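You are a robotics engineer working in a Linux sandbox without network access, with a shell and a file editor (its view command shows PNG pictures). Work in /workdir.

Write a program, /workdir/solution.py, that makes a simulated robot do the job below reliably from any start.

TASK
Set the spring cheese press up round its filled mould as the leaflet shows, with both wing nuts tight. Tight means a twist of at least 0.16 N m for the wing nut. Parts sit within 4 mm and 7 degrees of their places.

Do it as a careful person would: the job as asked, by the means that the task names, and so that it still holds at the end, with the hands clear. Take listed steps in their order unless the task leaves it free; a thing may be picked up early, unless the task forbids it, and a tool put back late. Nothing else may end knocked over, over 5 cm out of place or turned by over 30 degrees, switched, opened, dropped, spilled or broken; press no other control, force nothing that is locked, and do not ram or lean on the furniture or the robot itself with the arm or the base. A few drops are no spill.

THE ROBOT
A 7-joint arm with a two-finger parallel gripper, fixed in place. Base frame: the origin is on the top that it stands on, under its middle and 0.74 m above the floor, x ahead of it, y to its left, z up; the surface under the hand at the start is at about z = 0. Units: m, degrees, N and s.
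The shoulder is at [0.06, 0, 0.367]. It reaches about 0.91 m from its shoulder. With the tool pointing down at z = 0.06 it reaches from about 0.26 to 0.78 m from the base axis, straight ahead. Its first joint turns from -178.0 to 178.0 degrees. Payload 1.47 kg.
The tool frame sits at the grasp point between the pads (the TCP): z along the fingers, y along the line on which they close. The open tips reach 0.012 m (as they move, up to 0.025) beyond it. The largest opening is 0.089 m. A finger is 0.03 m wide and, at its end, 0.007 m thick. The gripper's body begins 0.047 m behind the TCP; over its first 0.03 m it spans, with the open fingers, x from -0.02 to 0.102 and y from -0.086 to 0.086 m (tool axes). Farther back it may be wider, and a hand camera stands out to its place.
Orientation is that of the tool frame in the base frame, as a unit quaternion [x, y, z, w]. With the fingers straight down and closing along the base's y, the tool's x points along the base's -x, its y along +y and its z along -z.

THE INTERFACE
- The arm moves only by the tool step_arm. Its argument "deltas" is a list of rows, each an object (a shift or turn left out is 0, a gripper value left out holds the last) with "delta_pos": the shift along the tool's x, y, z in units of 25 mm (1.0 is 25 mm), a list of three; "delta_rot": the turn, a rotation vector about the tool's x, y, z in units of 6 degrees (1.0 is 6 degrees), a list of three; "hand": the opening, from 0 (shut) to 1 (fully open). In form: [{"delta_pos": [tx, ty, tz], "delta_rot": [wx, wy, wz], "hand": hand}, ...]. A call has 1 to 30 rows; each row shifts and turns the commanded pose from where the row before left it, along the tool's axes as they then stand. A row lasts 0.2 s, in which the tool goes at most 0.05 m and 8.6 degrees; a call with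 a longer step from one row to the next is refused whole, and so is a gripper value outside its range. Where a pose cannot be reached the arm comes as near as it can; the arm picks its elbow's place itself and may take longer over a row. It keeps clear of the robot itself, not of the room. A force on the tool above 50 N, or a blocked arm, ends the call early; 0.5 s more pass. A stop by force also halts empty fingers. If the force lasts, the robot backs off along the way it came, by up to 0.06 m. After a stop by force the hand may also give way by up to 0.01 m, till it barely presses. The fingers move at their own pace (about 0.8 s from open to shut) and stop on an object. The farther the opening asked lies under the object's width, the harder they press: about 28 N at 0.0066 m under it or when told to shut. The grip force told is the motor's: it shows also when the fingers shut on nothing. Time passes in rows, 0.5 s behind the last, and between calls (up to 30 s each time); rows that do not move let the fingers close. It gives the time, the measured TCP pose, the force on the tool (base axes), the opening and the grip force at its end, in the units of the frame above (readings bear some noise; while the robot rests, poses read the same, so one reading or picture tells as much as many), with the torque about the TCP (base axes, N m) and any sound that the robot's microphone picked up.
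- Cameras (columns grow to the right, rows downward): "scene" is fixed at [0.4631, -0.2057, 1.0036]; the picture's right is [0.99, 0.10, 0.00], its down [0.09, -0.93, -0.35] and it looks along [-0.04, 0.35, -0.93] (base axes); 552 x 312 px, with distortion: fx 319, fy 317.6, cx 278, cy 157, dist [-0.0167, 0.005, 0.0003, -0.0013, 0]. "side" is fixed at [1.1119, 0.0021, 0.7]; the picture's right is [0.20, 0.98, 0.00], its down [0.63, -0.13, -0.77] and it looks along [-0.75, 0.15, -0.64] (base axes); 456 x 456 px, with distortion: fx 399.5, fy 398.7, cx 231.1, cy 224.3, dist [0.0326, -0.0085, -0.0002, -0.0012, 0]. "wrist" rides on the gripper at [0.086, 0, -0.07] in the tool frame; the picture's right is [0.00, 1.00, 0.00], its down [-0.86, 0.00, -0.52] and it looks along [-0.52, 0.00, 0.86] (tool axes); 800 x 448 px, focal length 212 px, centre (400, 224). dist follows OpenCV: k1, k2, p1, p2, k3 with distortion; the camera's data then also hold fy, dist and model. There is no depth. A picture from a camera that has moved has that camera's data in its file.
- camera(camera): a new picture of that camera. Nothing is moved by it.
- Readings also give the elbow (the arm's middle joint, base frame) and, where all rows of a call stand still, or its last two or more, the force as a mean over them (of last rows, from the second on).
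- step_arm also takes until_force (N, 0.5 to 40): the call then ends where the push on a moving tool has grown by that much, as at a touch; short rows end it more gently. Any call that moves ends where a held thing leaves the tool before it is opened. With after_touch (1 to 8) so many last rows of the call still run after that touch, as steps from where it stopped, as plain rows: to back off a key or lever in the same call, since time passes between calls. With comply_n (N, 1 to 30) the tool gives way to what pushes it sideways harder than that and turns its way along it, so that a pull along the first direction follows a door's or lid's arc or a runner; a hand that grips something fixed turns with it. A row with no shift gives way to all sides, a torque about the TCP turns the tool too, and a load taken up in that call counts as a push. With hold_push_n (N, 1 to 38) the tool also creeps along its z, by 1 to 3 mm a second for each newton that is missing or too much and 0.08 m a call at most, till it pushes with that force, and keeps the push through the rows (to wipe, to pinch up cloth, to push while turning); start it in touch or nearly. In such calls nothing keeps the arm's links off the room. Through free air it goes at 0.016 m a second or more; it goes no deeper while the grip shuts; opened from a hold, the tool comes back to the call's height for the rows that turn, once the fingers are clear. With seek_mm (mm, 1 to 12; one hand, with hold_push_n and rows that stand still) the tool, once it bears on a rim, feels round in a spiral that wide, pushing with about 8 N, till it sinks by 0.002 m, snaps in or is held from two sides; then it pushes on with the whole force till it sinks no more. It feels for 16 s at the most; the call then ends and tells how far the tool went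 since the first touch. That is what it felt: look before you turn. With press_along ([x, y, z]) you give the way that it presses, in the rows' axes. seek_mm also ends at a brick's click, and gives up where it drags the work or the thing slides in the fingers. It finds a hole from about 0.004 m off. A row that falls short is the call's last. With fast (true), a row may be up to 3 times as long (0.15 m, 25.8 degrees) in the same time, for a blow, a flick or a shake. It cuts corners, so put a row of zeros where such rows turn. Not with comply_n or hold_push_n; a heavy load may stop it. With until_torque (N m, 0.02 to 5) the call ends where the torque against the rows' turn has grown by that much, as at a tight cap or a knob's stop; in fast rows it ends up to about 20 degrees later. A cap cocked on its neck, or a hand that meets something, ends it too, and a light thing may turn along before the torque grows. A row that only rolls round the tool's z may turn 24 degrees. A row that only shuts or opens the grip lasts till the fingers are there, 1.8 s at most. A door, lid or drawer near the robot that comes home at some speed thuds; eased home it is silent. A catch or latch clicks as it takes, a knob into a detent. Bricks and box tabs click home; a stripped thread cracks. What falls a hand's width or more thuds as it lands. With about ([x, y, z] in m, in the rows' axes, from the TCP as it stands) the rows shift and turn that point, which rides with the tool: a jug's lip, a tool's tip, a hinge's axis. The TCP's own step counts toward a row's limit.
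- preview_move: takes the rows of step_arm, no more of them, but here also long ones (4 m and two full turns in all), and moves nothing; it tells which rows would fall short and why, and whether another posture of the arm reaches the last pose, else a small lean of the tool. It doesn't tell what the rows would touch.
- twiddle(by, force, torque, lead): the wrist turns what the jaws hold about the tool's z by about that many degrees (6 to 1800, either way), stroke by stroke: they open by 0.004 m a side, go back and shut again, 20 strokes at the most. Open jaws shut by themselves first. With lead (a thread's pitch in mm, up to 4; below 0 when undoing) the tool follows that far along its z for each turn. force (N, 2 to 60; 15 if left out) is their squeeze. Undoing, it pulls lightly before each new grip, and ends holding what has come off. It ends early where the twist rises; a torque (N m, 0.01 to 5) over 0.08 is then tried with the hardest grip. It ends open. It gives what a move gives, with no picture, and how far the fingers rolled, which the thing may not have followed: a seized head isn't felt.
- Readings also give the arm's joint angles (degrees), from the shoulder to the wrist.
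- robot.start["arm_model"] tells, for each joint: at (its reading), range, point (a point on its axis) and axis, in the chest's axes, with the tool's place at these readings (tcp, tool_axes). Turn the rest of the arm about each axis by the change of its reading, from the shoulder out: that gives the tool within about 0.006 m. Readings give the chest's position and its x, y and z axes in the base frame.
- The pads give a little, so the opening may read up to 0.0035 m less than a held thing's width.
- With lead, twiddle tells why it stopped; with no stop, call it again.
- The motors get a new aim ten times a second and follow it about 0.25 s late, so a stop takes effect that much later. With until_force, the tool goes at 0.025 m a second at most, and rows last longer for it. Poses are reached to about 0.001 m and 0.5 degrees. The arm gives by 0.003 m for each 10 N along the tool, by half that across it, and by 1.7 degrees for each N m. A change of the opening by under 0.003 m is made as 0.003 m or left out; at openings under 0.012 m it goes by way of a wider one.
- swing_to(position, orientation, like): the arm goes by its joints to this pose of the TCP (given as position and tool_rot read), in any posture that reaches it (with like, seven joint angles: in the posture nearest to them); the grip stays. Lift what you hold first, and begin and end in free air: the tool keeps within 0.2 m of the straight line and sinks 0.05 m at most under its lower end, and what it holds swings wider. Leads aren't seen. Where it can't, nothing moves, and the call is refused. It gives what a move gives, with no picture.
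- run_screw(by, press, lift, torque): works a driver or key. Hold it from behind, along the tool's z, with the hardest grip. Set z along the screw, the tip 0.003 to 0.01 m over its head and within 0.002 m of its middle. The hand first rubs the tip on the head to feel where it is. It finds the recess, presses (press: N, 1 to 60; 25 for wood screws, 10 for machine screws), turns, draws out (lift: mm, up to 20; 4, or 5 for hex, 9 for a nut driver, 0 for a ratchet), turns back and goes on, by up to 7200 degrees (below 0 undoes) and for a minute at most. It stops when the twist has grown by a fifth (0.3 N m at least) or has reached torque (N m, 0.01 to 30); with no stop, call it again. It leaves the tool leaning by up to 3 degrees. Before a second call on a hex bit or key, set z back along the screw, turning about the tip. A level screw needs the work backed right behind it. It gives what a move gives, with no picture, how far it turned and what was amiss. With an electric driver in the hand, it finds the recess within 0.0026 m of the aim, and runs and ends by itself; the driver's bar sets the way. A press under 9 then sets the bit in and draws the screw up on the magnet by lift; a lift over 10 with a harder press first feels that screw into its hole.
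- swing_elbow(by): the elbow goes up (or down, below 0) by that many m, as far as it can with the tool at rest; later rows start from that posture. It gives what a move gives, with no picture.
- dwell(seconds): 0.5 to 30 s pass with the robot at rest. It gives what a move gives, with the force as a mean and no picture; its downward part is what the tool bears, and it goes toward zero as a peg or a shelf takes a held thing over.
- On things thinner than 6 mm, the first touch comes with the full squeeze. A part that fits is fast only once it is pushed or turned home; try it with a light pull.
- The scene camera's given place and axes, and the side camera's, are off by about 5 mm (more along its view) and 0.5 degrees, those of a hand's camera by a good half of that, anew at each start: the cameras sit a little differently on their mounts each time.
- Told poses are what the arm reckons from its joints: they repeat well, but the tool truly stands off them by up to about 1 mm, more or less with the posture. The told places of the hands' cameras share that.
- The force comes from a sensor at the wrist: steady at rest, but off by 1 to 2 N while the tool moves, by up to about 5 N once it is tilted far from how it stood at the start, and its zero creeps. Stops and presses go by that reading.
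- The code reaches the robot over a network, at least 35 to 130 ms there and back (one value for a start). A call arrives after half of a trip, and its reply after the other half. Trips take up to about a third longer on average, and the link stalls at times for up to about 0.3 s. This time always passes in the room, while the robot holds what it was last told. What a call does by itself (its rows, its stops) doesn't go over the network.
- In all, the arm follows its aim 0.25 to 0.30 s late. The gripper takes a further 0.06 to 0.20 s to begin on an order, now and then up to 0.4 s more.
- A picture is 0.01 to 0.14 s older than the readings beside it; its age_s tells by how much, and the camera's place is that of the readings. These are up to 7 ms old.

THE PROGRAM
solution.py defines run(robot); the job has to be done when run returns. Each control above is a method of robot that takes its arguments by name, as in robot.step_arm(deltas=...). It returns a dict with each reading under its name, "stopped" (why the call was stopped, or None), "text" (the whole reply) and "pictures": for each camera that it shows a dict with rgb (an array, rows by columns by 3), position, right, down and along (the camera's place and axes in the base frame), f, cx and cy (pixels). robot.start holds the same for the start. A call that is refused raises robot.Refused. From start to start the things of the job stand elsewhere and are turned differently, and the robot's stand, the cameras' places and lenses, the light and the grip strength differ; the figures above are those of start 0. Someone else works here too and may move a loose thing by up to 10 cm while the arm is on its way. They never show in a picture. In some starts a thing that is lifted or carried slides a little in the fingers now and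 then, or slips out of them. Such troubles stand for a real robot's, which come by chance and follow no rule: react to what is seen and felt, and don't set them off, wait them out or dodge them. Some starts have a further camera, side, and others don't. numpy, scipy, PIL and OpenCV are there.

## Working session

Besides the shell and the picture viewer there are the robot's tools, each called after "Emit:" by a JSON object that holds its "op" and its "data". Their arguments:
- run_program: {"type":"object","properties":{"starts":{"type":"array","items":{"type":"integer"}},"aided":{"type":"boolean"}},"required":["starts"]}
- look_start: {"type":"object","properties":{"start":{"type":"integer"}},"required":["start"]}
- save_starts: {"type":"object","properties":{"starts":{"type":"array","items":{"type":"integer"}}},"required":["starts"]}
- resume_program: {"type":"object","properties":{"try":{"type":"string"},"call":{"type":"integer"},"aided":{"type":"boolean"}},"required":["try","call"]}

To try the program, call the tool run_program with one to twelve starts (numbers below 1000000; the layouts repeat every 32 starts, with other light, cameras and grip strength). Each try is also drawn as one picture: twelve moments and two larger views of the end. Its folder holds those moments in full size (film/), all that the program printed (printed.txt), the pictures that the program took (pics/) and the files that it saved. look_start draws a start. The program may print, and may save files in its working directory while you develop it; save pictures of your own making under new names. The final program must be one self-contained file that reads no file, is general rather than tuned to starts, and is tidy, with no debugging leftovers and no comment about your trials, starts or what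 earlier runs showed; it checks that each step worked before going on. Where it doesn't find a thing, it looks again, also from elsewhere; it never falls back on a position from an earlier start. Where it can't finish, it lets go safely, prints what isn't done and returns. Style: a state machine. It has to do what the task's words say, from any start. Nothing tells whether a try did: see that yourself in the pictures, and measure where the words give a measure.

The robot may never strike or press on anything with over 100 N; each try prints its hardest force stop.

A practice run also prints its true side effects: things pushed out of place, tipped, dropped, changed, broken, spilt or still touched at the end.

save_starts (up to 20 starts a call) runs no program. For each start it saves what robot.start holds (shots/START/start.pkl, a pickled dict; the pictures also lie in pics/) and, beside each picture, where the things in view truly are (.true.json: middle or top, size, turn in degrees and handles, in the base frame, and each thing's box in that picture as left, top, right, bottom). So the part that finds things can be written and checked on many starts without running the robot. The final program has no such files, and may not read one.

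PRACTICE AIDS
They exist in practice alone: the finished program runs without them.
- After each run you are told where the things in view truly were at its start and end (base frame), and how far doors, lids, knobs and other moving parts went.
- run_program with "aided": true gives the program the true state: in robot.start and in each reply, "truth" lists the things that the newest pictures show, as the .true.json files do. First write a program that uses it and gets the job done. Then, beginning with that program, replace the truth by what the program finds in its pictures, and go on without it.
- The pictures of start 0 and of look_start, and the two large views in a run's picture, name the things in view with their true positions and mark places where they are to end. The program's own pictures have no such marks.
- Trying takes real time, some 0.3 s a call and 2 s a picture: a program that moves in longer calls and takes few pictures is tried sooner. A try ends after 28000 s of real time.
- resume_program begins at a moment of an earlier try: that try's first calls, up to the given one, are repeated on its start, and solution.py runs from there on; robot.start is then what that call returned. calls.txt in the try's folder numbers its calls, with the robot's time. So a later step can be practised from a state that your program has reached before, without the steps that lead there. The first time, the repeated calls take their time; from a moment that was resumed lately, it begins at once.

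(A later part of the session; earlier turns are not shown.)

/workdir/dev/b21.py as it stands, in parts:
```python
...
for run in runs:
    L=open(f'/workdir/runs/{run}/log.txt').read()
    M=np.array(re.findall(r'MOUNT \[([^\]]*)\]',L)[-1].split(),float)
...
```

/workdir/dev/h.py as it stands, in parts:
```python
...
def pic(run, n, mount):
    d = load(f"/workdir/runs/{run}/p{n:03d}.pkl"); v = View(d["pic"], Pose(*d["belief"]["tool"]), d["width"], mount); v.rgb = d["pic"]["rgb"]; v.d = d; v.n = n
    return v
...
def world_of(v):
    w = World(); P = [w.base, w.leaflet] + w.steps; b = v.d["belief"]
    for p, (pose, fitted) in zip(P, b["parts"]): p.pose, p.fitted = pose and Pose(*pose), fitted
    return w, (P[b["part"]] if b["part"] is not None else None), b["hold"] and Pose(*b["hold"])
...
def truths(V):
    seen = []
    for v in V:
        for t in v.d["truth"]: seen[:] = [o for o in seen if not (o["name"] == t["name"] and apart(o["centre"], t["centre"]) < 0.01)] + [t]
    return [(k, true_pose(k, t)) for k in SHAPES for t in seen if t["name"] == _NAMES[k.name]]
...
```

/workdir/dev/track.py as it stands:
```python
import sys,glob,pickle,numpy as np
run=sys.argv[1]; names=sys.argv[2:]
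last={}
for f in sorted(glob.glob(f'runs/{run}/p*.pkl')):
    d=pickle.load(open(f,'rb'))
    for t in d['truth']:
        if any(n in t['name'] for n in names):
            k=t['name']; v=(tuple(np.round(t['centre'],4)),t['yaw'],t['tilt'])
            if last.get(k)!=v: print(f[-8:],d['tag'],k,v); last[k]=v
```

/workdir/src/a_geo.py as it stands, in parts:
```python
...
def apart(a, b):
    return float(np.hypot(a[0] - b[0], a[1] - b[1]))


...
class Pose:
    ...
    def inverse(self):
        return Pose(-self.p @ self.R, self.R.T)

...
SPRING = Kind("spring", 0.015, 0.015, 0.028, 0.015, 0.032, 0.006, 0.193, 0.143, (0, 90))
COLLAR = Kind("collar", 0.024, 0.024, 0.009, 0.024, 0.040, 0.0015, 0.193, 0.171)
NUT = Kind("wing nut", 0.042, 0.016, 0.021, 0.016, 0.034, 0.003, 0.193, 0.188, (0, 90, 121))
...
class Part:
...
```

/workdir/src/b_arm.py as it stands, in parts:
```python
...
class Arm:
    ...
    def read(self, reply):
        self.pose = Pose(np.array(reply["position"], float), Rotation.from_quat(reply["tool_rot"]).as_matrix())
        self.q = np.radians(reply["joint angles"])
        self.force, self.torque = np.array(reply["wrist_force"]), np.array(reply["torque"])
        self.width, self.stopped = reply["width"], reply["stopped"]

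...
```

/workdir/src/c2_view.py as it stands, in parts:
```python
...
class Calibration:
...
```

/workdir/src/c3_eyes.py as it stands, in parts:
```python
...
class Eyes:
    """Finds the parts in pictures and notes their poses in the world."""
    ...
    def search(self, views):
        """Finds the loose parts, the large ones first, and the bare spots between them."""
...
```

Emit:
{"op": "run_program", "data": {"starts": [243,244,245,246,247,248,249,250,251,252,253,254], "aided": true}}

```text
start 243: the program ran to its end; ended at 819 s after 467 calls; force stops 0; side effects: none; picture: runs/037_start243/film.png
truly, at the start (base frame, m): press base middle [0.262, 0.43, 0.096], turned 65.0 degrees; drip dish middle [0.203, 0.155, 0.01], turned 51.0 degrees; filled cheese mould middle [0.074, 0.32, 0.036], turned -8.0 degrees; cheese follower middle [0.409, 0.699, 0.022], turned -29.0 degrees; cross bar middle [0.437, 0.197, 0.009], turned -38.0 degrees; press spring middle [0.631, 0.337, 0.014], turned 92.0 degrees; thrust collar middle [0.639, 0.39, 0.005], turned 91.0 degrees; press spring middle [0.336, 0.59, 0.014], turned -76.0 degrees; thrust collar middle [0.461, 0.301, 0.005], turned -167.0 degrees; wing nut middle [0.557, 0.603, 0.008], turned 146.0 degrees; wing nut middle [0.506, 0.241, 0.008], turned -83.0 degrees; cheese press leaflet middle [0.121, 0.643, 0.133], turned 45.0 degrees
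truly, at the end (base frame, m): press base middle [0.262, 0.43, 0.096], turned 65.0 degrees; drip dish middle [0.263, 0.43, 0.042], turned -35.0 degrees; filled cheese mould middle [0.261, 0.43, 0.071], turned -123.0 degrees; cheese follower middle [0.262, 0.43, 0.103], turned -115.0 degrees; cross bar middle [0.263, 0.43, 0.134], turned 66.0 degrees; press spring middle [0.3, 0.51, 0.157], turned -1.0 degrees; thrust collar middle [0.226, 0.35, 0.175], turned 51.0 degrees; press spring middle [0.225, 0.349, 0.157], turned 62.0 degrees; thrust collar middle [0.299, 0.51, 0.176], turned 5.0 degrees; wing nut middle [0.299, 0.51, 0.191], turned -19.0 degrees; wing nut middle [0.225, 0.35, 0.191], turned -15.0 degrees; cheese press leaflet middle [0.121, 0.643, 0.133], turned 45.0 degrees
The press is set up, and both wing nuts are tight.

start 244: the program ran to its end; ended at 868 s after 493 calls; force stops 0; side effects: none; picture: runs/037_start244/film.png
truly, at the start (base frame, m): press base middle [0.427, -0.039, 0.096], turned -45.0 degrees; drip dish middle [0.2, 0.126, 0.01], turned -42.0 degrees; filled cheese mould middle [0.314, 0.185, 0.036], turned -145.0 degrees; cheese follower middle [0.716, -0.145, 0.022], turned -44.0 degrees; cross bar middle [0.193, -0.159, 0.009], turned 25.0 degrees; press spring middle [0.618, -0.025, 0.014], turned -21.0 degrees; thrust collar middle [0.532, -0.254, 0.005], turned 65.0 degrees; press spring middle [0.553, 0.059, 0.014], turned 45.0 degrees; thrust collar middle [0.577, -0.12, 0.005], turned -146.0 degrees; wing nut middle [0.439, -0.274, 0.008], turned 81.0 degrees; wing nut middle [0.262, -0.259, 0.008], turned 127.0 degrees
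truly, at the end (base frame, m): press base middle [0.427, -0.039, 0.096], turned -44.0 degrees; drip dish middle [0.428, -0.039, 0.042], turned -121.0 degrees; filled cheese mould middle [0.428, -0.039, 0.071], turned 172.0 degrees; cheese follower middle [0.428, -0.038, 0.103], turned -44.0 degrees; cross bar middle [0.428, -0.039, 0.134], turned 136.0 degrees; press spring middle [0.491, -0.1, 0.157], turned 68.0 degrees; thrust collar middle [0.365, 0.023, 0.175], turned 115.0 degrees; press spring middle [0.365, 0.022, 0.157], turned -157.0 degrees; thrust collar middle [0.491, -0.1, 0.175], turned -40.0 degrees; wing nut middle [0.49, -0.101, 0.191], turned 62.0 degrees; wing nut middle [0.364, 0.022, 0.191], turned -125.0 degrees; cheese press leaflet middle [0.589, 0.205, 0.133], turned -46.0 degrees
carry: the spring has slipped
The press is set up, and both wing nuts are tight.

start 245: the program ran to its end; ended at 862 s after 488 calls; force stops 0; side effects: none; picture: runs/037_start245/film.png
truly, at the start (base frame, m): press base middle [0.254, -0.302, 0.096], turned 107.0 degrees; drip dish middle [0.255, -0.032, 0.01], turned -113.0 degrees; filled cheese mould middle [0.446, 0.003, 0.036], turned 116.0 degrees; cheese follower middle [0.39, -0.516, 0.022], turned -102.0 degrees; cross bar middle [0.056, -0.402, 0.009], turned 81.0 degrees; press spring middle [0.123, -0.529, 0.014], turned 65.0 degrees; thrust collar middle [0.419, -0.602, 0.005], turned 56.0 degrees; press spring middle [0.2, -0.484, 0.014], turned 145.0 degrees; thrust collar middle [0.044, -0.558, 0.005], turned -154.0 degrees; wing nut middle [0.259, -0.509, 0.008], turned 56.0 degrees; wing nut middle [0.413, -0.349, 0.008], turned 70.0 degrees
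truly, at the end (base frame, m): press base middle [0.252, -0.299, 0.096], turned 106.0 degrees; drip dish middle [0.251, -0.299, 0.042], turned 167.0 degrees; filled cheese mould middle [0.252, -0.299, 0.071], turned 86.0 degrees; cheese follower middle [0.253, -0.299, 0.103], turned -40.0 degrees; cross bar middle [0.252, -0.299, 0.134], turned 106.0 degrees; press spring middle [0.276, -0.384, 0.157], turned 83.0 degrees; thrust collar middle [0.276, -0.384, 0.176], turned 146.0 degrees; press spring middle [0.227, -0.215, 0.157], turned 163.0 degrees; thrust collar middle [0.228, -0.215, 0.175], turned -152.0 degrees; wing nut middle [0.228, -0.214, 0.191], turned 22.0 degrees; wing nut middle [0.275, -0.384, 0.191], turned 22.0 degrees; cheese press leaflet middle [0.562, -0.299, 0.133], turned -88.0 degrees
carry: the drip dish has slipped
The press is set up, and both wing nuts are tight.

start 246: the program ran to its end; ended at 853 s after 480 calls; force stops 0; side effects: none; picture: runs/037_start246/film.png
truly, at the start (base frame, m): press base middle [0.32, -0.413, 0.096], turned -84.0 degrees; drip dish middle [0.156, -0.196, 0.01], turned -70.0 degrees; filled cheese mould middle [0.367, -0.157, 0.036], turned 21.0 degrees; cheese follower middle [0.162, -0.585, 0.022], turned -138.0 degrees; cross bar middle [0.167, -0.393, 0.009], turned -95.0 degrees; press spring middle [0.044, -0.386, 0.014], turned -130.0 degrees; thrust collar middle [0.3, -0.589, 0.005], turned -169.0 degrees; press spring middle [0.059, -0.433, 0.014], turned -176.0 degrees; thrust collar middle [0.255, -0.642, 0.005], turned 119.0 degrees; wing nut middle [0.353, -0.65, 0.008], turned -145.0 degrees; wing nut middle [0.294, -0.719, 0.008], turned 85.0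 degrees; cheese press leaflet middle [0.574, -0.371, 0.133], turned -90.0 degrees
truly, at the end (base frame, m): press base middle [0.319, -0.413, 0.096], turned -84.0 degrees; drip dish middle [0.32, -0.413, 0.042], turned -4.0 degrees; filled cheese mould middle [0.319, -0.413, 0.071], turned -75.0 degrees; cheese follower middle [0.319, -0.412, 0.103], turned -132.0 degrees; cross bar middle [0.32, -0.413, 0.134], turned -84.0 degrees; press spring middle [0.31, -0.325, 0.157], turned -14.0 degrees; thrust collar middle [0.328, -0.501, 0.175], turned -111.0 degrees; press spring middle [0.328, -0.5, 0.157], turned -80.0 degrees; thrust collar middle [0.31, -0.325, 0.175], turned -159.0 degrees; wing nut middle [0.328, -0.5, 0.191], turned 14.0 degrees; wing nut middle [0.31, -0.325, 0.191], turned -166.0 degrees; cheese press leaflet middle [0.574, -0.371, 0.133], turned -90.0 degrees
The press is set up, and both wing nuts are tight.

start 247: the program ran to its end; ended at 923 s after 509 calls; force stops 0; side effects: none; picture: runs/037_start247/film.png
truly, at the start (base frame, m): press base middle [0.544, 0.245, 0.096], turned 5.0 degrees; drip dish middle [0.337, 0.11, 0.01], turned -23.0 degrees; filled cheese mould middle [0.268, 0.315, 0.036], turned 132.0 degrees; cheese follower middle [0.755, 0.253, 0.022], turned 113.0 degrees; cross bar middle [0.533, 0.105, 0.009], turned 2.0 degrees; press spring middle [0.756, 0.093, 0.014], turned -98.0 degrees; thrust collar middle [0.57, 0.365, 0.005], turned -82.0 degrees; press spring middle [0.693, 0.121, 0.014], turned -76.0 degrees; thrust collar middle [0.695, 0.06, 0.005], turned -71.0 degrees; wing nut middle [0.584, 0.003, 0.008], turned -163.0 degrees; wing nut middle [0.511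, 0.019, 0.008], turned -65.0 degrees; cheese press leaflet middle [0.56, 0.505, 0.133], turned -3.0 degrees
truly, at the end (base frame, m): press base middle [0.544, 0.245, 0.096], turned 5.0 degrees; drip dish middle [0.544, 0.246, 0.042], turned 25.0 degrees; filled cheese mould middle [0.544, 0.245, 0.071], turned 36.0 degrees; cheese follower middle [0.543, 0.245, 0.103], turned 74.0 degrees; cross bar middle [0.544, 0.245, 0.134], turned 5.0 degrees; press spring middle [0.456, 0.238, 0.157], turned -18.0 degrees; thrust collar middle [0.456, 0.238, 0.175], turned -121.0 degrees; press spring middle [0.632, 0.253, 0.157], turned 3.0 degrees; thrust collar middle [0.632, 0.252, 0.175], turned 27.0 degrees; wing nut middle [0.456, 0.238, 0.191], turned 113.0 degrees; wing nut middle [0.632, 0.252, 0.191], turned -86.0 degrees; cheese press leaflet middle [0.56, 0.505, 0.133], turned -3.0 degrees
carry: the drip dish has slipped
carry: the cross bar has slipped
The press is set up, and both wing nuts are tight.

start 248: the program ran to its end; ended at 944 s after 512 calls; force stops 0; side effects: none; picture: runs/037_start248/film.png
truly, at the start (base frame, m): press base middle [0.429, 0.197, 0.096], turned -5.0 degrees; drip dish middle [0.192, 0.121, 0.01], turned 26.0 degrees; filled cheese mould middle [0.131, 0.303, 0.036], turned 90.0 degrees; cheese follower middle [0.637, 0.076, 0.022], turned -177.0 degrees; cross bar middle [0.42, -0.023, 0.009], turned 18.0 degrees; press spring middle [0.719, 0.086, 0.014], turned -93.0 degrees; thrust collar middle [0.701, 0.288, 0.005], turned 94.0 degrees; press spring middle [0.799, -0.002, 0.014], turned 99.0 degrees; thrust collar middle [0.451, 0.311, 0.005], turned 78.0 degrees; wing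 nut middle [0.773, 0.15, 0.008], turned -179.0 degrees; wing nut middle [0.728, -0.032, 0.008], turned 90.0 degrees; cheese press leaflet middle [0.55, 0.454, 0.133], turned 1.0 degrees
truly, at the end (base frame, m): press base middle [0.429, 0.197, 0.096], turned -4.0 degrees; drip dish middle [0.429, 0.195, 0.042], turned -25.0 degrees; filled cheese mould middle [0.43, 0.196, 0.071], turned 25.0 degrees; cheese follower middle [0.43, 0.197, 0.103], turned -122.0 degrees; cross bar middle [0.43, 0.197, 0.134], turned -5.0 degrees; press spring middle [0.517, 0.19, 0.157], turned -8.0 degrees; thrust collar middle [0.517, 0.19, 0.176], turned 153.0 degrees; press spring middle [0.341, 0.203, 0.157], turned 174.0 degrees; thrust collar middle [0.341, 0.203, 0.175], turned 118.0 degrees; wing nut middle [0.517, 0.19, 0.191], turned -88.0 degrees; wing nut middle [0.341, 0.203, 0.191], turned -86.0 degrees; cheese press leaflet middle [0.55, 0.454, 0.133], turned 1.0 degrees
pick: the jaws missed the spring
plan: there is no room to take the spring
The press is set up, and both wing nuts are tight.

start 249: the program ran to its end; ended at 872 s after 509 calls; force stops 0; side effects: none; picture: runs/037_start249/film.png
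truly, at the start (base frame, m): press base middle [0.42, 0.273, 0.096], turned 1.0 degrees; drip dish middle [0.178, 0.187, 0.01], turned 4.0 degrees; filled cheese mould middle [0.133, 0.376, 0.036], turned 9.0 degrees; cheese follower middle [0.771, 0.29, 0.022], turned -145.0 degrees; cross bar middle [0.381, 0.133, 0.009], turned 3.0 degrees; press spring middle [0.496, 0.42, 0.014], turned -81.0 degrees; thrust collar middle [0.583, 0.361, 0.005], turned -55.0 degrees; press spring middle [0.707, 0.187, 0.014], turned -150.0 degrees; thrust collar middle [0.648, 0.417, 0.005], turned -48.0 degrees; wing nut middle [0.466, 0.052, 0.008], turned 17.0 degrees; wing nut middle [0.582, 0.31, 0.008], turned -159.0 degrees; cheese press leaflet middle [0.32, 0.562, 0.133], turned -4.0 degrees; tin whey basin middle [-0.14, 0.573, 0.031], turned -90.0 degrees
truly, at the end (base frame, m): press base middle [0.42, 0.273, 0.096], turned 1.0 degrees; drip dish middle [0.419, 0.273, 0.042], turned -130.0 degrees; filled cheese mould middle [0.42, 0.274, 0.071], turned -20.0 degrees; cheese follower middle [0.421, 0.274, 0.103], turned -68.0 degrees; cross bar middle [0.42, 0.273, 0.134], turned 1.0 degrees; press spring middle [0.332, 0.27, 0.157], turned 102.0 degrees; thrust collar middle [0.332, 0.271, 0.175], turned -67.0 degrees; press spring middle [0.508, 0.275, 0.157], turned -87.0 degrees; thrust collar middle [0.508, 0.275, 0.175], turned 13.0 degrees; wing nut middle [0.332, 0.27, 0.191], turned -81.0 degrees; wing nut middle [0.507, 0.275, 0.191], turned 101.0 degrees; cheese press leaflet middle [0.32, 0.562, 0.133], turned -4.0 degrees
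pick: the collar is not where it was
The press is set up, and both wing nuts are tight.

start 250: the program ran to its end; ended at 773 s after 440 calls; force stops 0; side effects: none; picture: runs/037_start250/film.png
truly, at the start (base frame, m): press base middle [0.402, -0.139, 0.096], turned -46.0 degrees; drip dish middle [0.187, -0.192, 0.01], turned -37.0 degrees; filled cheese mould middle [0.276, 0.075, 0.036], turned 143.0 degrees; cheese follower middle [0.623, -0.383, 0.022], turned -147.0 degrees; cross bar middle [0.271, -0.295, 0.009], turned -115.0 degrees; press spring middle [0.513, -0.075, 0.014], turned 121.0 degrees; thrust collar middle [0.497, -0.286, 0.005], turned -140.0 degrees; press spring middle [0.33, -0.364, 0.014], turned 104.0 degrees; thrust collar middle [0.701, -0.337, 0.005], turned -8.0 degrees; wing nut middle [0.566, -0.295, 0.008], turned 119.0 degrees; wing nut middle [0.65, -0.179, 0.008], turned 26.0 degrees
truly, at the end (base frame, m): press base middle [0.401, -0.139, 0.096], turned -45.0 degrees; drip dish middle [0.401, -0.14, 0.042], turned -113.0 degrees; filled cheese mould middle [0.401, -0.138, 0.071], turned 52.0 degrees; cheese follower middle [0.402, -0.139, 0.103], turned -100.0 degrees; cross bar middle [0.401, -0.139, 0.134], turned -45.0 degrees; press spring middle [0.463, -0.202, 0.157], turned 157.0 degrees; thrust collar middle [0.34, -0.076, 0.175], turned -68.0 degrees; press spring middle [0.34, -0.076, 0.157], turned -113.0 degrees; thrust collar middle [0.463, -0.203, 0.175], turned 67.0 degrees; wing nut middle [0.463, -0.202, 0.191], turned 53.0 degrees; wing nut middle [0.339, -0.077, 0.191], turned 53.0 degrees; cheese press leaflet middle [0.595, 0.073, 0.133], turned -44.0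 degrees
The press is set up, and both wing nuts are tight.

start 251: the program ran to its end; ended at 829 s after 461 calls; force stops 0; side effects: none; picture: runs/037_start251/film.png
truly, at the start (base frame, m): press base middle [0.28, -0.4, 0.096], turned -90.0 degrees; drip dish middle [0.093, -0.241, 0.01], turned -124.0 degrees; filled cheese mould middle [0.345, -0.03, 0.036], turned -143.0 degrees; cheese follower middle [0.358, -0.583, 0.022], turned -64.0 degrees; cross bar middle [0.051, -0.471, 0.009], turned 24.0 degrees; press spring middle [0.434, -0.475, 0.014], turned 1.0 degrees; thrust collar middle [0.371, -0.744, 0.005], turned -40.0 degrees; press spring middle [0.095, -0.568, 0.014], turned 148.0 degrees; thrust collar middle [0.4, -0.428, 0.005], turned -108.0 degrees; wing nut middle [0.412, -0.345, 0.008], turned 69.0 degrees; wing nut middle [0.264, -0.608, 0.008], turned -148.0 degrees
truly, at the end (base frame, m): press base middle [0.279, -0.4, 0.096], turned -90.0 degrees; drip dish middle [0.279, -0.401, 0.042], turned -137.0 degrees; filled cheese mould middle [0.28, -0.4, 0.071], turned 157.0 degrees; cheese follower middle [0.28, -0.4, 0.103], turned -50.0 degrees; cross bar middle [0.28, -0.4, 0.134], turned 90.0 degrees; press spring middle [0.28, -0.489, 0.157], turned -178.0 degrees; thrust collar middle [0.28, -0.488, 0.175], turned 6.0 degrees; press spring middle [0.28, -0.312, 0.157], turned -47.0 degrees; thrust collar middle [0.279, -0.312, 0.175], turned -77.0 degrees; wing nut middle [0.279, -0.488, 0.191], turned -171.0 degrees; wing nut middle [0.279, -0.312, 0.191], turned -170.0 degrees; cheese press leaflet middle [0.561, -0.399, 0.133], turned -89.0 degrees
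The press is set up, and both wing nuts are tight.

start 252: the program ran to its end; ended at 789 s after 448 calls; force stops 0; side effects: none; picture: runs/037_start252/film.png
truly, at the start (base frame, m): press base middle [0.471, 0.254, 0.096], turned -16.0 degrees; drip dish middle [0.229, 0.187, 0.01], turned -4.0 degrees; filled cheese mould middle [0.214, 0.36, 0.036], turned 131.0 degrees; cheese follower middle [0.807, 0.338, 0.022], turned 140.0 degrees; cross bar middle [0.478, 0.048, 0.009], turned -26.0 degrees; press spring middle [0.486, 0.406, 0.014], turned 96.0 degrees; thrust collar middle [0.741, 0.115, 0.005], turned 12.0 degrees; press spring middle [0.673, 0.184, 0.014], turned 52.0 degrees; thrust collar middle [0.687, 0.435, 0.005], turned 43.0 degrees; wing nut middle [0.671, 0.052, 0.008], turned -142.0 degrees; wing nut middle [0.581, 0.401, 0.008], turned 119.0 degrees; cheese press leaflet middle [0.421, 0.551, 0.133], turned -2.0 degrees
truly, at the end (base frame, m): press base middle [0.471, 0.253, 0.096], turned -16.0 degrees; drip dish middle [0.47, 0.252, 0.042], turned -79.0 degrees; filled cheese mould middle [0.47, 0.253, 0.071], turned 85.0 degrees; cheese follower middle [0.47, 0.253, 0.103], turned -175.0 degrees; cross bar middle [0.471, 0.253, 0.134], turned -16.0 degrees; press spring middle [0.555, 0.23, 0.157], turned 172.0 degrees; thrust collar middle [0.386, 0.277, 0.175], turned 88.0 degrees; press spring middle [0.386, 0.277, 0.157], turned 98.0 degrees; thrust collar middle [0.556, 0.23, 0.175], turned 52.0 degrees; wing nut middle [0.386, 0.277, 0.191], turned -99.0 degrees; wing nut middle [0.556, 0.23, 0.191], turned 84.0 degrees; cheese press leaflet middle [0.421, 0.551, 0.133], turned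 -2.0 degrees
The press is set up, and both wing nuts are tight.

start 253: the program ran to its end; ended at 881 s after 486 calls; force stops 0; side effects: none; picture: runs/037_start253/film.png
truly, at the start (base frame, m): press base middle [0.559, 0.125, 0.096], turned 142.0 degrees; drip dish middle [0.612, 0.407, 0.01], turned -165.0 degrees; filled cheese mould middle [0.764, 0.224, 0.036], turned -178.0 degrees; cheese follower middle [0.204, 0.011, 0.022], turned 127.0 degrees; cross bar middle [0.347, 0.296, 0.009], turned -135.0 degrees; press spring middle [0.359, 0.146, 0.014], turned 15.0 degrees; thrust collar middle [0.586, 0.287, 0.005], turned 141.0 degrees; press spring middle [0.438, -0.026, 0.014], turned 171.0 degrees; thrust collar middle [0.412, 0.024, 0.005], turned -113.0 degrees; wing nut middle [0.49, -0.089, 0.008], turned 1.0 degrees; wing nut middle [0.561, -0.174, 0.008], turned -180.0 degrees
truly, at the end (base frame, m): press base middle [0.559, 0.125, 0.096], turned 142.0 degrees; drip dish middle [0.559, 0.124, 0.042], turned 173.0 degrees; filled cheese mould middle [0.559, 0.125, 0.071], turned 175.0 degrees; cheese follower middle [0.559, 0.125, 0.103], turned 180.0 degrees; cross bar middle [0.559, 0.125, 0.134], turned 142.0 degrees; press spring middle [0.49, 0.178, 0.157], turned 30.0 degrees; thrust collar middle [0.629, 0.071, 0.175], turned 132.0 degrees; press spring middle [0.628, 0.071, 0.157], turned -119.0 degrees; thrust collar middle [0.489, 0.178, 0.176], turned -95.0 degrees; wing nut middle [0.629, 0.071, 0.191], turned -123.0 degrees; wing nut middle [0.489, 0.178, 0.191], turned -121.0 degrees; cheese press leaflet middle [0.768, -0.021, 0.133], turned -134.0 degrees
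pick: the collar is not where it was
The press is set up, and both wing nuts are tight.

start 254: the program ran to its end; ended at 788 s after 438 calls; force stops 0; side effects: none; picture: runs/037_start254/film.png
truly, at the start (base frame, m): press base middle [0.438, 0.132, 0.096], turned -1.0 degrees; drip dish middle [0.182, 0.139, 0.01], turned 13.0 degrees; filled cheese mould middle [0.119, 0.277, 0.036], turned -176.0 degrees; cheese follower middle [0.705, 0.233, 0.022], turned -60.0 degrees; cross bar middle [0.512, -0.069, 0.009], turned 4.0 degrees; press spring middle [0.447, 0.231, 0.014], turned 83.0 degrees; thrust collar middle [0.643, 0.004, 0.005], turned 16.0 degrees; press spring middle [0.639, 0.143, 0.014], turned 136.0 degrees; thrust collar middle [0.554, -0.181, 0.005], turned 29.0 degrees; wing nut middle [0.628, 0.083, 0.008], turned 122.0 degrees; wing nut middle [0.694, 0.15, 0.008], turned -9.0 degrees
truly, at the end (base frame, m): press base middle [0.438, 0.131, 0.096], turned -1.0 degrees; drip dish middle [0.439, 0.132, 0.042], turned 70.0 degrees; filled cheese mould middle [0.438, 0.131, 0.071], turned 77.0 degrees; cheese follower middle [0.438, 0.131, 0.103], turned -47.0 degrees; cross bar middle [0.438, 0.132, 0.134], turned -1.0 degrees; press spring middle [0.526, 0.13, 0.157], turned 81.0 degrees; thrust collar middle [0.35, 0.133, 0.175], turned 106.0 degrees; press spring middle [0.35, 0.133, 0.157], turned -157.0 degrees; thrust collar middle [0.526, 0.129, 0.176], turned 115.0 degrees; wing nut middle [0.526, 0.129, 0.191], turned -79.0 degrees; wing nut middle [0.35, 0.134, 0.191], turned -78.0 degrees; cheese press leaflet middle [0.412, 0.388, 0.133], turned -4.0 degrees
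The press is set up, and both wing nuts are tight.
```

```bash
cd /workdir && python3 dev/slips.py 037; python3 dev/track.py 037_start245 "press base" | cut -c1-160 | head -20; grep -n "SETBACK" runs/037_start248/log.txt; python3 dev/track.py 037_start248 "press spring" | cut -c1-160 | head -20
```

```text
037_start244 carry spring hand [ 0.618 -0.026  0.14 ] -> [([0.622, -0.026, 0.014], 0)]
037_start245 carry drip dish hand [ 0.249 -0.085  0.14 ] -> [([0.258, -0.036, 0.01], 0)]
037_start247 carry drip dish hand [0.374 0.147 0.138] -> []
037_start247 carry cross bar hand [0.533 0.104 0.139] -> [([0.533, 0.121, 0.009], 0)]
p001.pkl look_round None press base ((np.float64(0.254), np.float64(-0.302), np.float64(0.096)), 107.0, 0)
p066.pkl check_fit wing nut press base ((np.float64(0.253), np.float64(-0.301), np.float64(0.096)), 107.0, 0)
p082.pkl run_down wing nut press base ((np.float64(0.252), np.float64(-0.3), np.float64(0.096)), 106.0, 0)
247:SETBACK the jaws missed the spring
281:SETBACK there is no room to take the spring
p001.pkl look_round None press spring ((np.float64(0.719), np.float64(0.086), np.float64(0.014)), -93.0, 0)
p001.pkl look_round None press spring ((np.float64(0.799), np.float64(-0.002), np.float64(0.014)), 99.0, 0)
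p002.pkl look_round None press spring ((np.float64(0.719), np.float64(0.086), np.float64(0.014)), -93.0, 0)
p002.pkl look_round None press spring ((np.float64(0.799), np.float64(-0.002), np.float64(0.014)), 99.0, 0)
p003.pkl look_round None press spring ((np.float64(0.719), np.float64(0.086), np.float64(0.014)), -93.0, 0)
p003.pkl look_round None press spring ((np.float64(0.799), np.float64(-0.002), np.float64(0.014)), 99.0, 0)
p004.pkl look_round None press spring ((np.float64(0.719), np.float64(0.086), np.float64(0.014)), -93.0, 0)
p004.pkl look_round None press spring ((np.float64(0.799), np.float64(-0.002), np.float64(0.014)), 99.0, 0)
p005.pkl survey None press spring ((np.float64(0.719), np.float64(0.086), np.float64(0.014)), -93.0, 0)
p005.pkl survey None press spring ((np.float64(0.799), np.float64(-0.002), np.float64(0.014)), 99.0, 0)
p006.pkl survey None press spring ((np.float64(0.719), np.float64(0.086), np.float64(0.014)), -93.0, 0)
p006.pkl survey None press spring ((np.float64(0.799), np.float64(-0.002), np.float64(0.014)), 99.0, 0)
p007.pkl survey None press spring ((np.float64(0.719), np.float64(0.086), np.float64(0.014)), -93.0, 0)
p007.pkl survey None press spring ((np.float64(0.799), np.float64(-0.002), np.float64(0.014)), 99.0, 0)
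p008.pkl survey None press spring ((np.float64(0.719), np.float64(0.086), np.float64(0.014)), -93.0, 0)
p008.pkl survey None press spring ((np.float64(0.799), np.float64(-0.002), np.float64(0.014)), 99.0, 0)
p009.pkl survey None press spring ((np.float64(0.719), np.float64(0.086), np.float64(0.014)), -93.0, 0)
p009.pkl survey None press spring ((np.float64(0.799), np.float64(-0.002), np.float64(0.014)), 99.0, 0)
p010.pkl survey None press spring ((np.float64(0.719), np.float64(0.086), np.float64(0.014)), -93.0, 0)
p010.pkl survey None press spring ((np.float64(0.799), np.float64(-0.002), np.float64(0.014)), 99.0, 0)
```

```bash
cd /workdir && python3 dev/summ.py 037 | cut -c1-220 | head -60
```

```text
037_start243 probes win2 | maxF (np.float64(5.4), '532.8 start_thread wing nut') | torques ['0.25', '0.29']
     381.9 relocate wing nut
037_start244 probes - | maxF (np.float64(6.3), '514.4 start_thread wing nut') | torques ['0.25', '0.28']
     194.6 relocate cross bar
     294.6 carry spring: SETBACK the spring has slipped
037_start245 probes - | maxF (np.float64(6.5), '721.8 run_down wing nut') | torques ['0.24', '0.27']
     9.5 look_round None: leaflet err [ 3.6 -5.5  0.1] yaw -0.8 lean 0/0
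     84.8 carry drip dish: SETBACK the drip dish has slipped
     490.1 relocate wing nut
037_start246 probes - | maxF (np.float64(5.7), '557.0 start_thread wing nut') | torques ['0.25', '0.24']
     9.2 look_round None: leaflet err [ 2.3 -6.2 -0. ] yaw -0.2 lean 0/0
     380.8 relocate wing nut
     414.1 pick wing nut: FIT wing nut q 0.45 err [ 0. -0. -0.] yaw 8.5 lean 90/90
     418.2 pick wing nut: FIT wing nut q 0.36 err [ 0.4  0.4 -0. ] yaw 11.7 lean 90/90
037_start247 probes - | maxF (np.float64(5.7), '624.1 start_thread wing nut') | torques ['0.24', '0.26']
     79.2 carry drip dish: SETBACK the drip dish has slipped
     249.1 carry cross bar: SETBACK the cross bar has slipped
037_start248 probes - | maxF (np.float64(6.2), '531.5 start_thread wing nut') | torques ['0.25', '0.29']
     88.9 align drip dish: HAND drip dish q 0.49 err [-0.9  3.9 -2.5] yaw 0.0 lean 8/9
     237.0 pick spring: SETBACK the jaws missed the spring
     255.1 survey spring: spring err [-374.1  282.3   -6.5] yaw -68.1 lean 90/0
     255.1 plan spring: SETBACK there is no room to take the spring
     298.2 survey spring: leaflet err [ 6.9 -0.5  0.2] yaw -0.1 lean 0/0
     554.5 relocate wing nut
037_start249 probes spr3 win3 | maxF (np.float64(7.0), '578.9 start_thread wing nut') | torques ['0.28', '0.25']
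     309.3 pick collar: FIT collar q 0.00 err [-49.6   7.9  -0.5] yaw 0.0 lean 0/0
     309.3 pick collar: SETBACK the collar is not where it was
     429.6 relocate wing nut
     452.0 pick wing nut: FIT wing nut q 0.31 err [0.  0.7 0. ] yaw -8.8 lean 90/90
037_start250 probes - | maxF (np.float64(6.9), '422.1 start_thread wing nut') | torques ['0.27', '0.27']
037_start251 probes - | maxF (np.float64(4.8), '627.7 run_down wing nut') | torques ['0.24', '0.25']
     281.3 align spring: HAND spring q 0.44 err [-0.8 -0.6 -5.2] yaw 0.0 lean 1/0
     445.4 relocate wing nut
037_start252 probes spr3 | maxF (np.float64(6.9), '505.0 start_thread wing nut') | torques ['0.28', '0.26']
037_start253 probes - | maxF (np.float64(5.5), '515.3 start_thread wing nut') | torques ['0.27', '0.25']
     10.8 look_round None: leaflet err [5.8 2.2 0.1] yaw 0.3 lean 0/0
     300.3 pick collar: FIT collar q 0.00 err [-8.7 61.1 -0.5] yaw 0.0 lean 0/0
     300.3 pick collar: SETBACK the collar is not where it was
     432.1 relocate wing nut
037_start254 probes - | maxF (np.float64(5.6), '717.2 run_down wing nut') | torques ['0.24', '0.25']
```

```bash
cd /workdir && sed -n 228,330p runs/037_start248/log.txt | cut -c1-230
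```

```text
  221.2 follow p [0.429  0.1967 0.2513] e [-1.4  0.  -0. ] [-0.2  0.  -0.3] F [ 0.4 -0.2 -0.2] T [0.03 0.08 0.01] w 0.042 [ 26  -4   1 135   1  49  32]   
STATE check_fit cross bar
  PIC 30 
  FIT base q 0.70 err [ 1.1 -0.2 -0.2] yaw 0.2 lean 0/0
  FIT cross bar q 0.75 err [ 0.5 -0.1  0.2] yaw 0.1 lean 0/0
STATE note_fit cross bar
STATE choose cross bar
STATE plan spring
STATE pick spring
  223.2 set_jaws p [0.4295 0.1969 0.2512] e [-0.9  0.2 -0.1] [-0.2  0.  -0.3] F [ 0.3 -0.2  0. ] T [0.04 0.05 0.01] w 0.0319 [ 26  -4   1 135   1  49  32]   
  226.6 swing p [ 0.7963 -0.0031  0.1334] e [ 0.5 -0.2  0.4] [0.2 0.4 0. ] F [ 0.2 -0.4  0.2] T [0.06 0.02 0.01] w 0.0319 [ 0 61  0 58  1 51 -1]   
  PIC 31 
  FIT spring q 0.46 err [ 0.6 -2.  -0. ] yaw 0.0 lean 0/0
  230.4 follow p [ 0.7951 -0.0047  0.0671] e [-0.2 -0.6  0.1] [-0.   0.   0.1] F [ 0.1 -0.1 -0.5] T [0.02 0.   0.02] w 0.0319 [ 0 68  0 56  1 45 -1]   [('until_force', 8)]
  PIC 32 
  FIT spring q 0.41 err [ 0.6 -0.7 -0. ] yaw 0.0 lean 0/0
  234.2 follow p [ 0.7949 -0.0025  0.0334] e [-0.4  0.2  0.4] [-0.   0.   0.1] F [ 0.  -0.2 -0.4] T [ 0.03 -0.03  0.  ] w 0.0319 [ 0 73  0 54  1 44  0]   [('until_force', 8)]
  235.5 set_jaws p [ 0.7949 -0.0024  0.0335] e [-0.4  0.3  0.5] [-0.   0.   0.1] F [ 0.1 -0.3 -0.2] T [0.04 0.   0.01] w 0.0024 [ 0 73  0 54  1 44  0]   
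  237.0 set_jaws p [ 0.7949 -0.0025  0.0334] e [-0.4  0.2  0.4] [-0.   0.   0.1] F [ 0.1 -0.1 -0.4] T [ 0.02 -0.01  0.  ] w 0.0323 [ 0 73  0 54  1 44  0]   
SETBACK the jaws missed the spring
STATE recover spring
  238.1 rest p [ 0.7949 -0.0025  0.0334] e [-0.4  0.2  0.4] [-0.   0.   0.1] F [ 0.2 -0.2 -0.2] T [0.04 0.01 0.  ] w 0.0323 [ 0 73  0 54  1 44  0]   
  240.4 follow p [ 0.7946 -0.003   0.1495] e [-0.3 -0.5 -0.5] [0. 0. 0.] F [ 0.1 -0.3 -0.6] T [ 0.05 -0.01  0.02] w 0.0323 [ 0 59  0 59  1 52  0]   
STATE survey spring
  241.9 set_jaws p [ 0.7948 -0.0026  0.1503] e [-0.1 -0.1  0.3] [ 0.  -0.1  0. ] F [ 0.  -0.3 -0.3] T [ 0.05 -0.02  0.01] w 0.0889 [ 0 59  0 59  1 52  0]   
  PIC 33 
  245.4 swing p [0.4181 0.0312 0.3103] e [-0.7 -0.2  0.3] [ 0.1 -0.3 -0. ] F [ 0.4 -0.4  0. ] T [0.05 0.05 0.01] w 0.0889 [  4 -20   1 140   0  60  35]   
  PIC 34 
  248.3 swing p [0.4842 0.0746 0.3107] e [ 0.5 -0.2  0.7] [0.1 0.1 0.1] F [-0.2  0.6 -0.1] T [-0.08 -0.03 -0.05] w 0.0889 [  7 -21   0 151  34  26 -55]   
  PIC 35 
  250.8 swing p [0.4129 0.2957 0.3104] e [ 0.4 -0.1  0.4] [0.  0.1 0. ] F [0.1 1.2 0.4] T [-0.19  0.01 -0.04] w 0.0889 [ 37 -15   0 146  34  25 -56]   
  PIC 36 
  252.6 swing p [0.2069 0.4034 0.3099] e [-0.3 -0.7 -0.1] [ 0.  -0.  -0.1] F [0.3 1.3 0.6] T [-0.22  0.03  0.03] w 0.0889 [ 67 -22   0 151  34  26 -55]   
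  PIC 37 
  255.1 swing p [0.1527 0.3476 0.3099] e [-0.6 -0.2 -0.1] [-0.1  0.   0.1] F [ 0.2 -0.3 -0.2] T [0.05 0.03 0.  ] w 0.0889 [ 73 -20   2 140   1  60 -86]   
  PIC 38 
  MOUNT [ 2.6627 -3.0074 -4.1676] [-0.0153  0.2159  0.1018] -0.014999999999999573 4.8299885
  CANDIDATES base [0.59, 0.03, 0.14, 0.06, 0.03, 0.06]
  CANDIDATES leaflet [0.32, 0.06, 0.02, 0.03, 0.01, 0.0]
  CANDIDATES wing nut [0.51, 0.48, 0.16, 0.19, 0.07, 0.06]
  CANDIDATES collar [0.79, 0.53, 0.11, 0.03, 0.08, 0.04]
  CANDIDATES spring [0.17, 0.22, 0.26, 0.05, 0.16, 0.01]
  FOUND 
    base err [ 0.8 -0.5  0. ] yaw 0.3 lean 0/0
    leaflet err [5.7 0.2 0.5] yaw 0.2 lean 0/0
    spring err [-374.1  282.3   -6.5] yaw -68.1 lean 90/0
    spring err [ 0.6 -0.2 -0. ] yaw 0.0 lean 0/0
    collar err [ 0.9  0.3 -0.4] yaw 0.0 lean 0/0
    collar err [ 1.3 -0.4 -0.3] yaw 0.0 lean 0/0
    wing nut err [-0.5 -1.   0.2] yaw 0.3 lean 90/90
    wing nut err [ 0.5 -1.   0.2] yaw -0.6 lean 90/90
STATE choose spring
STATE plan spring
SETBACK there is no room to take the spring
STATE recover spring
  286.4 rest p [0.1528 0.3475 0.3099] e [-0.5 -0.3 -0.1] [-0.1  0.  -0. ] F [ 0.2 -0.4  0. ] T [ 0.06  0.03 -0.01] w 0.0889 [ 73 -20   2 140   1  60 -86]   
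  287.2 follow p [0.1528 0.3475 0.3099] e [0. 0. 0.] [0. 0. 0.] F [ 0.2 -0.3 -0.2] T [ 0.04  0.03 -0.01] w 0.0889 [ 73 -20   2 140   1  60 -86]   
STATE survey spring
  288.1 set_jaws p [0.1528 0.3475 0.3099] e [0. 0. 0.] [0. 0. 0.] F [ 0.4 -0.4 -0.1] T [ 0.05  0.06 -0.01] w 0.0889 [ 73 -20   2 140   1  60 -86]   
  PIC 39 
  290.2 swing p [0.2867 0.2796 0.31  ] e [-0.1 -0.1  0. ] [ 0.   0.3 -0.1] F [ 0.3 -0.3 -0.2] T [0.04 0.03 0.  ] w 0.0889 [ 52 -20  -1 140   0  60 -35]   
  PIC 40 
  293.1 swing p [0.3586 0.3089 0.3101] e [-0.4 -0.4  0.1] [ 0.1 -0.   0.2] F [ 0.   0.  -0.3] T [ 0.   -0.03  0.  ] w 0.0889 [ 49 -22   0 151 -33  26  55]   
  PIC 41 
  294.8 swing p [0.5019 0.1267 0.3102] e [-0.5 -0.   0.2] [ 0.1  0.1 -0.3] F [ 0.  -0.6 -0.6] T [ 0.06 -0.06  0.03] w 0.0889 [ 19 -15   0 146 -34  25  56]   
  PIC 42 
  296.5 swing p [ 0.4762 -0.1048  0.3095] e [-1.2 -0.7 -0.5] [-0.  -0.1  0.1] F [ 0.5 -1.1 -0.5] T [0.13 0.02 0.04] w 0.0889 [-12 -22   0 152 -33  26  55]   
  PIC 43 
  298.2 swing p [ 0.3996 -0.1168  0.3098] e [-1.   0.5 -0.2] [ 0.2 -0.   0. ] F [ 0.4 -0.4  0. ] T [0.08 0.05 0.  ] w 0.0889 [-19 -20   0 140   0  60  85]   
  PIC 44 
  MOUNT [ 2.7832 -2.8859 -4.0699] [0.0105 0.2121 0.1219] -0.014999999999999573 4.8917456
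  CANDIDATES base [0.58, 0.05, 0.07, 0.07, 0.06, 0.06]
  CANDIDATES leaflet [0.36, 0.07, 0.02, 0.0, 0.0, 0.01]
  CANDIDATES wing nut [0.49, 0.51, 0.1, 0.12, 0.07, 0.06]
  CANDIDATES collar [0.77, 0.53, 0.15, 0.15, 0.11, 0.04]
  CANDIDATES spring [0.24, 0.29, 0.26, 0.19, 0.06, 0.01]
  FOUND 
    base err [ 0.8 -0.8 -0. ] yaw 0.4 lean 0/0
    leaflet err [ 6.9 -0.5  0.2] yaw -0.1 lean 0/0
    spring err [ 2.1 -1.2  0.1] yaw 0.0 lean 0/0
    spring err [ 1.2 -0.7 -0. ] yaw 0.0 lean 0/0
    collar err [ 0.9  0.2 -0.5] yaw 0.0 lean 0/0
    collar err [ 1.6 -0.2 -0.5] yaw 0.0 lean 0/0
    wing nut err [-0.1 -1.4  0. ] yaw -0.3 lean 90/90
    wing nut err [ 1.1 -0.7  0.1] yaw 3.1 lean 90/90
STATE choose spring
STATE plan spring
STATE pick spring
  328.5 set_jaws p [ 0.3998 -0.1169  0.3101] e [-0.8  0.4  0.1] [ 0.2 -0.   0. ] F [ 0.4 -0.2  0. ] T [0.02 0.04 0.  ] w 0.0319 [-19 -20   0 140   0  60  85]   
  332.9 swing p [ 0.8603 -0.0439  0.135 ] e [ 0.   0.4 -0. ] [-0.1  0.3 -0.1] F [ 0.  -0.1 -0.4] T [ 0.   -0.03  0.  ] w 0.0319 [ -4  66  -1  56  20  31 -34]   
  PIC 45 
  FIT spring q 0.56 err [ 1.  -0.5  0. ] yaw 0.0 lean 0/0
  336.6 follow p [ 0.859  -0.0436  0.0693] e [-0.2  0.   0.3] [-0.1  0.2 -0.1] F [-0.1 -0.1 -0.4] T [ 0.01 -0.04 -0.01] w 0.0319 [ -5  75   1  51  20  27 -35]   [('until_force', 8)]
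  PIC 46 
  FIT spring q 0.40 err [-0.1 -1.  -0. ] yaw 0.0 lean 0/0
  341.2 follow p [ 0.8587 -0.0437  0.0356] e [0.6 0.4 0.6] [-0.1  0.2 -0.1] F [ 0.  -0.1 -0.4] T [ 0.02 -0.05  0.  ] w 0.0319 [ -5  81   1  46  19  26 -35]   [('until_force', 8)]
  342.5 set_jaws p [ 0.8586 -0.0436  0.0354] e [0.5 0.5 0.4] [-0.1  0.2 -0.1] F [-0.2  0.  -0.3] T [ 0.01 -0.06  0.  ] w 0.0152 [ -5  81   1  46  19  26 -35]   
  343.6 follow p [ 0.8581 -0.0444  0.0605] e [ 0.  -0.3  0.5] [-0.1  0.3 -0.3] F [ 0.  -0.2 -0.7] T [ 0.03 -0.07  0.01] w 0.0152 [ -5  76   1  50  19  26 -35]   
STATE carry spring
  345.9 follow p [ 0.8585 -0.044   0.1392] e [ 0.4  0.1 -0.4] [-0.   0.2 -0.2] F [ 0.   0.2 -0.4] T [-0.03 -0.04 -0.02] w 0.0152 [ -5  65   0  57  19  30 -33]   
  351.4 swing p [0.3408 0.1958 0.2586] e [-0.4 -0.2  0.2] [-0.1 -0.  -0.1] F [0.4 1.5 0.4] T [-0.25  0.04  0.01] w 0.0152 [ 22 -28   1 161  43  41 -94]   
STATE align spring
  PIC 47 
```

```bash
cd /workdir && cat dev/h.py | head -70; cat dev/sheet.py | head -30
```

```text
import sys, glob, pickle, time, json, os; sys.path.insert(0, "/workdir/dev")
src = "".join(open(f"/workdir/src/{n}.py").read() for n in ("a_geo", "b_arm", "c1_shapes", "c2_view", "c3_eyes"))
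exec(compile(src, "src", "exec"))
x = open("/workdir/src/x_debug.py").read(); exec(x[x.index("_NAMES = "):x.index("_job_init")])
from sheet import load, sheet
np.set_printoptions(precision=2, suppress=True, linewidth=200)
def trace(*a): pass
KINDS = {k.name: k for k in SHAPES}
def pic(run, n, mount):
    d = load(f"/workdir/runs/{run}/p{n:03d}.pkl"); v = View(d["pic"], Pose(*d["belief"]["tool"]), d["width"], mount); v.rgb = d["pic"]["rgb"]; v.d = d; v.n = n
    return v
def mount_of(run):
    f = f"/workdir/dev/mount_{run}.npy"
    if not os.path.exists(f):
        m = Calibration(); V = [pic(run, n, m) for n in range(1, 7)]; learn_table_colour(V, m); learn_mount(V, m); np.save(f, np.r_[m.mount.p, rotvec(m.mount.R), m.warmth, m.light])
    a = np.load(f); return Calibration(Pose(a[:3], rot(a[3:6])), a[6], a[7])
def world_of(v):
    w = World(); P = [w.base, w.leaflet] + w.steps; b = v.d["belief"]
    for p, (pose, fitted) in zip(P, b["parts"]): p.pose, p.fitted = pose and Pose(*pose), fitted
    return w, (P[b["part"]] if b["part"] is not None else None), b["hold"] and Pose(*b["hold"])
def overlay(v, items, things=(), zoom=3, half=75, at=None):
    c = v.project(at if at is not None else items[0][1](UP * items[0][0].height / 2)); x0, y0 = int(np.clip(c[0] - half, 0, 800 - 2 * half)), int(np.clip(c[1] - half, 0, 448 - 2 * half))
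    im = cv2.resize(v.rgb[y0:y0 + 2 * half, x0:x0 + 2 * half], None, fx=zoom, fy=zoom, interpolation=cv2.INTER_CUBIC)
    for kind, pose, *col in items:
        for u in v.project(pose(v.edges(kind, pose, [t for t in things if t[1] is not SHAPES[kind] or np.linalg.norm(t[0].p - pose.p) > 0.02])[:, 0])):
            cv2.circle(im, tuple(np.round(((u - [x0, y0] + 0.5) * zoom - 0.5) * 16).astype(int)), 14, col[0] if col else (255, 0, 0), -1, cv2.LINE_AA, 4)
    return im
RUNS = ["016_start1", "016_start6", "016_start10"] + [f"018_start{s}" for s in (2, 3, 5, 7, 8, 9, 12, 21)]
def truths(V):
    seen = []
    for v in V:
        for t in v.d["truth"]: seen[:] = [o for o in seen if not (o["name"] == t["name"] and apart(o["centre"], t["centre"]) < 0.01)] + [t]
    return [(k, true_pose(k, t)) for k in SHAPES for t in seen if t["name"] == _NAMES[k.name]]
def err(kind, a, b):
    mid = UP * kind.height / 2
    return np.r_[(a(mid) - b(mid)) * 1e3, 0 if kind.is_round else wrap(a.yaw - b.yaw, 180), np.degrees(np.arccos(np.clip(a.R[:, 2] @ b.R[:, 2], -1, 1)))]
import sys, pickle, cv2, numpy as np, glob
def load(f):
    d = pickle.load(open(f, "rb")); d["pic"]["rgb"] = cv2.imdecode(d["pic"]["png"], 1)[:, :, ::-1].copy(); return d
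def sheet(ims, cols, out="/tmp/sheet.png"):
    h = max(i.shape[0] for i in ims); w = max(i.shape[1] for i in ims)
    ims = [cv2.copyMakeBorder(i, 0, h - i.shape[0] + 2, 0, w - i.shape[1] + 2, cv2.BORDER_CONSTANT) for i in ims]
    while len(ims) % cols: ims.append(np.zeros_like(ims[0]))
    cv2.imwrite(out, np.vstack([np.hstack(ims[i:i + cols]) for i in range(0, len(ims), cols)])[:, :, ::-1])
if __name__ == "__main__":
    run, cols, mode = sys.argv[1], int(sys.argv[2]), sys.argv[3]
    ims = []
    for n in sys.argv[4:]:
        d = load(f"/workdir/runs/{run}/p{int(n):03d}.pkl"); im = d["pic"]["rgb"]
        if mode == "mid": im = im[60:400, 230:570].copy()
        if mode == "zoom": im = cv2.resize(im[130:350, 290:510], None, fx=2, fy=2, interpolation=cv2.INTER_CUBIC)
        cv2.putText(im, f"{n} {d['tag']}", (4, 14), 0, 0.45, (255, 0, 0), 1); ims.append(im)
    sheet(ims, cols)
```

```bash
cd /workdir && cat > dev/b22.py <<'EOF'
# replay later surveys: list small-part candidates, true or false
from h import *
import re
def surveys(run):
    L = open(f"/workdir/runs/{run}/log.txt").read().split("\n"); out = []; cur = None
    for l in L:
        if l.startswith("STATE"):
            if cur: out.append(cur)
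            cur = [] if l.split()[1] == "survey" else None
        if l.startswith("  PIC") and cur is not None: cur.append(int(l.split()[1]))
    return out
def replay(run, pics, show=False):
    cal = Calibration(); V = [pic(run, n, cal) for n in pics]
    w, part, _ = world_of(V[-1]); e = Eyes(None, w); e.calibration = cal
    T = truths(V); res = []
    inner = Eyes.candidates
    def cands(self, part, chart):
        rec = []
        global trace
        old = Eyes.LEAST_MERIT; Eyes.LEAST_MERIT = {k: 0 for k in old}; m = []
        trace = lambda *a: m.extend(a[2]) if a[0].strip() == "CANDIDATES" else None
        poses = inner(self, part, chart); Eyes.LEAST_MERIT = old; m = sorted(m, reverse=True)
        if part.rod:
            for merit, pose in zip(m, poses):
                mid = Part(part.kind, pose).middle
                ok = any(k is part.kind and apart(Part(k, p).middle, mid) < 0.012 and p.p[2] < 0.03 for k, p in T)
                res.append((part.kind.name, merit, ok, mid, pose))
        return [p for merit, p in zip(m, poses) if merit > old[part.kind]]
    Eyes.candidates = cands
    try: e.search(V)
    finally: Eyes.candidates = inner
    return V, w, res, T
if __name__ == "__main__":
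    runs = [f.split("/")[-2] for p in sys.argv[1].split(",") for f in sorted(glob.glob(f"/workdir/runs/{p}*/log.txt"))]
    k, n = (int(sys.argv[2]), int(sys.argv[3])) if len(sys.argv) > 2 else (0, 1)
    jobs = [(run, pics) for run in runs for pics in surveys(run)[1:]]
    for run, pics in jobs[k::n]:
        V, w, res, T = replay(run, pics)
        line = f"{run} {pics[0]} fitted {sum(p.fitted for p in w.steps)}"
        for kind in (SPRING, COLLAR, NUT):
            R = [r for r in res if r[0] == kind.name]; n_true = sum(1 for k_, p in T if k_ is kind and p.p[2] < 0.03)
            if R: 
                f = [r for r in R if not r[2]][:1]
                line += f" | {kind.name[:3]} {n_true} T{[r[1] for r in R if r[2]]} F{[r[1] for r in f]}" + (f"@{np.round(w.base.pose.inverse()(f[0][3])[:2], 2)}" if f and f[0][1] > Eyes.LEAST_MERIT[kind] else "")
        print(line, flush=True)
EOF
cat dev/par2.sh; cd dev; (python3 b22.py 033,034,037 0 2 > /tmp/o0 2>&1 & python3 b22.py 033,034,037 1 2 > /tmp/o1 2>&1; wait); sort /tmp/o0 /tmp/o1 | cut -c1-220
```

```text
cd /workdir/dev; export OMP_NUM_THREADS=1 OPENBLAS_NUM_THREADS=1; s=$1; shift
python3 $s 0 "$@" > /tmp/o0 2>&1 & python3 $s 1 "$@" > /tmp/o1 2>&1; wait; cat /tmp/o0 /tmp/o1
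033_start219 18 fitted 1
033_start219 72 fitted 9
033_start224 13 fitted 0
033_start225 18 fitted 1
033_start227 23 fitted 2
033_start227 36 fitted 3
033_start230 29 fitted 3
033_start230 37 fitted 3
033_start230 45 fitted 3
033_start230 90 fitted 9
034_start234 18 fitted 1
034_start234 61 fitted 8
034_start235 18 fitted 1
034_start235 51 fitted 6
034_start237 18 fitted 1
034_start242 18 fitted 1
034_start242 26 fitted 1
037_start244 41 fitted 5
037_start245 13 fitted 0
037_start247 13 fitted 0
037_start247 36 fitted 3
037_start248 33 fitted 4
037_start248 39 fitted 4
037_start249 43 fitted 6
037_start253 43 fitted 6
```

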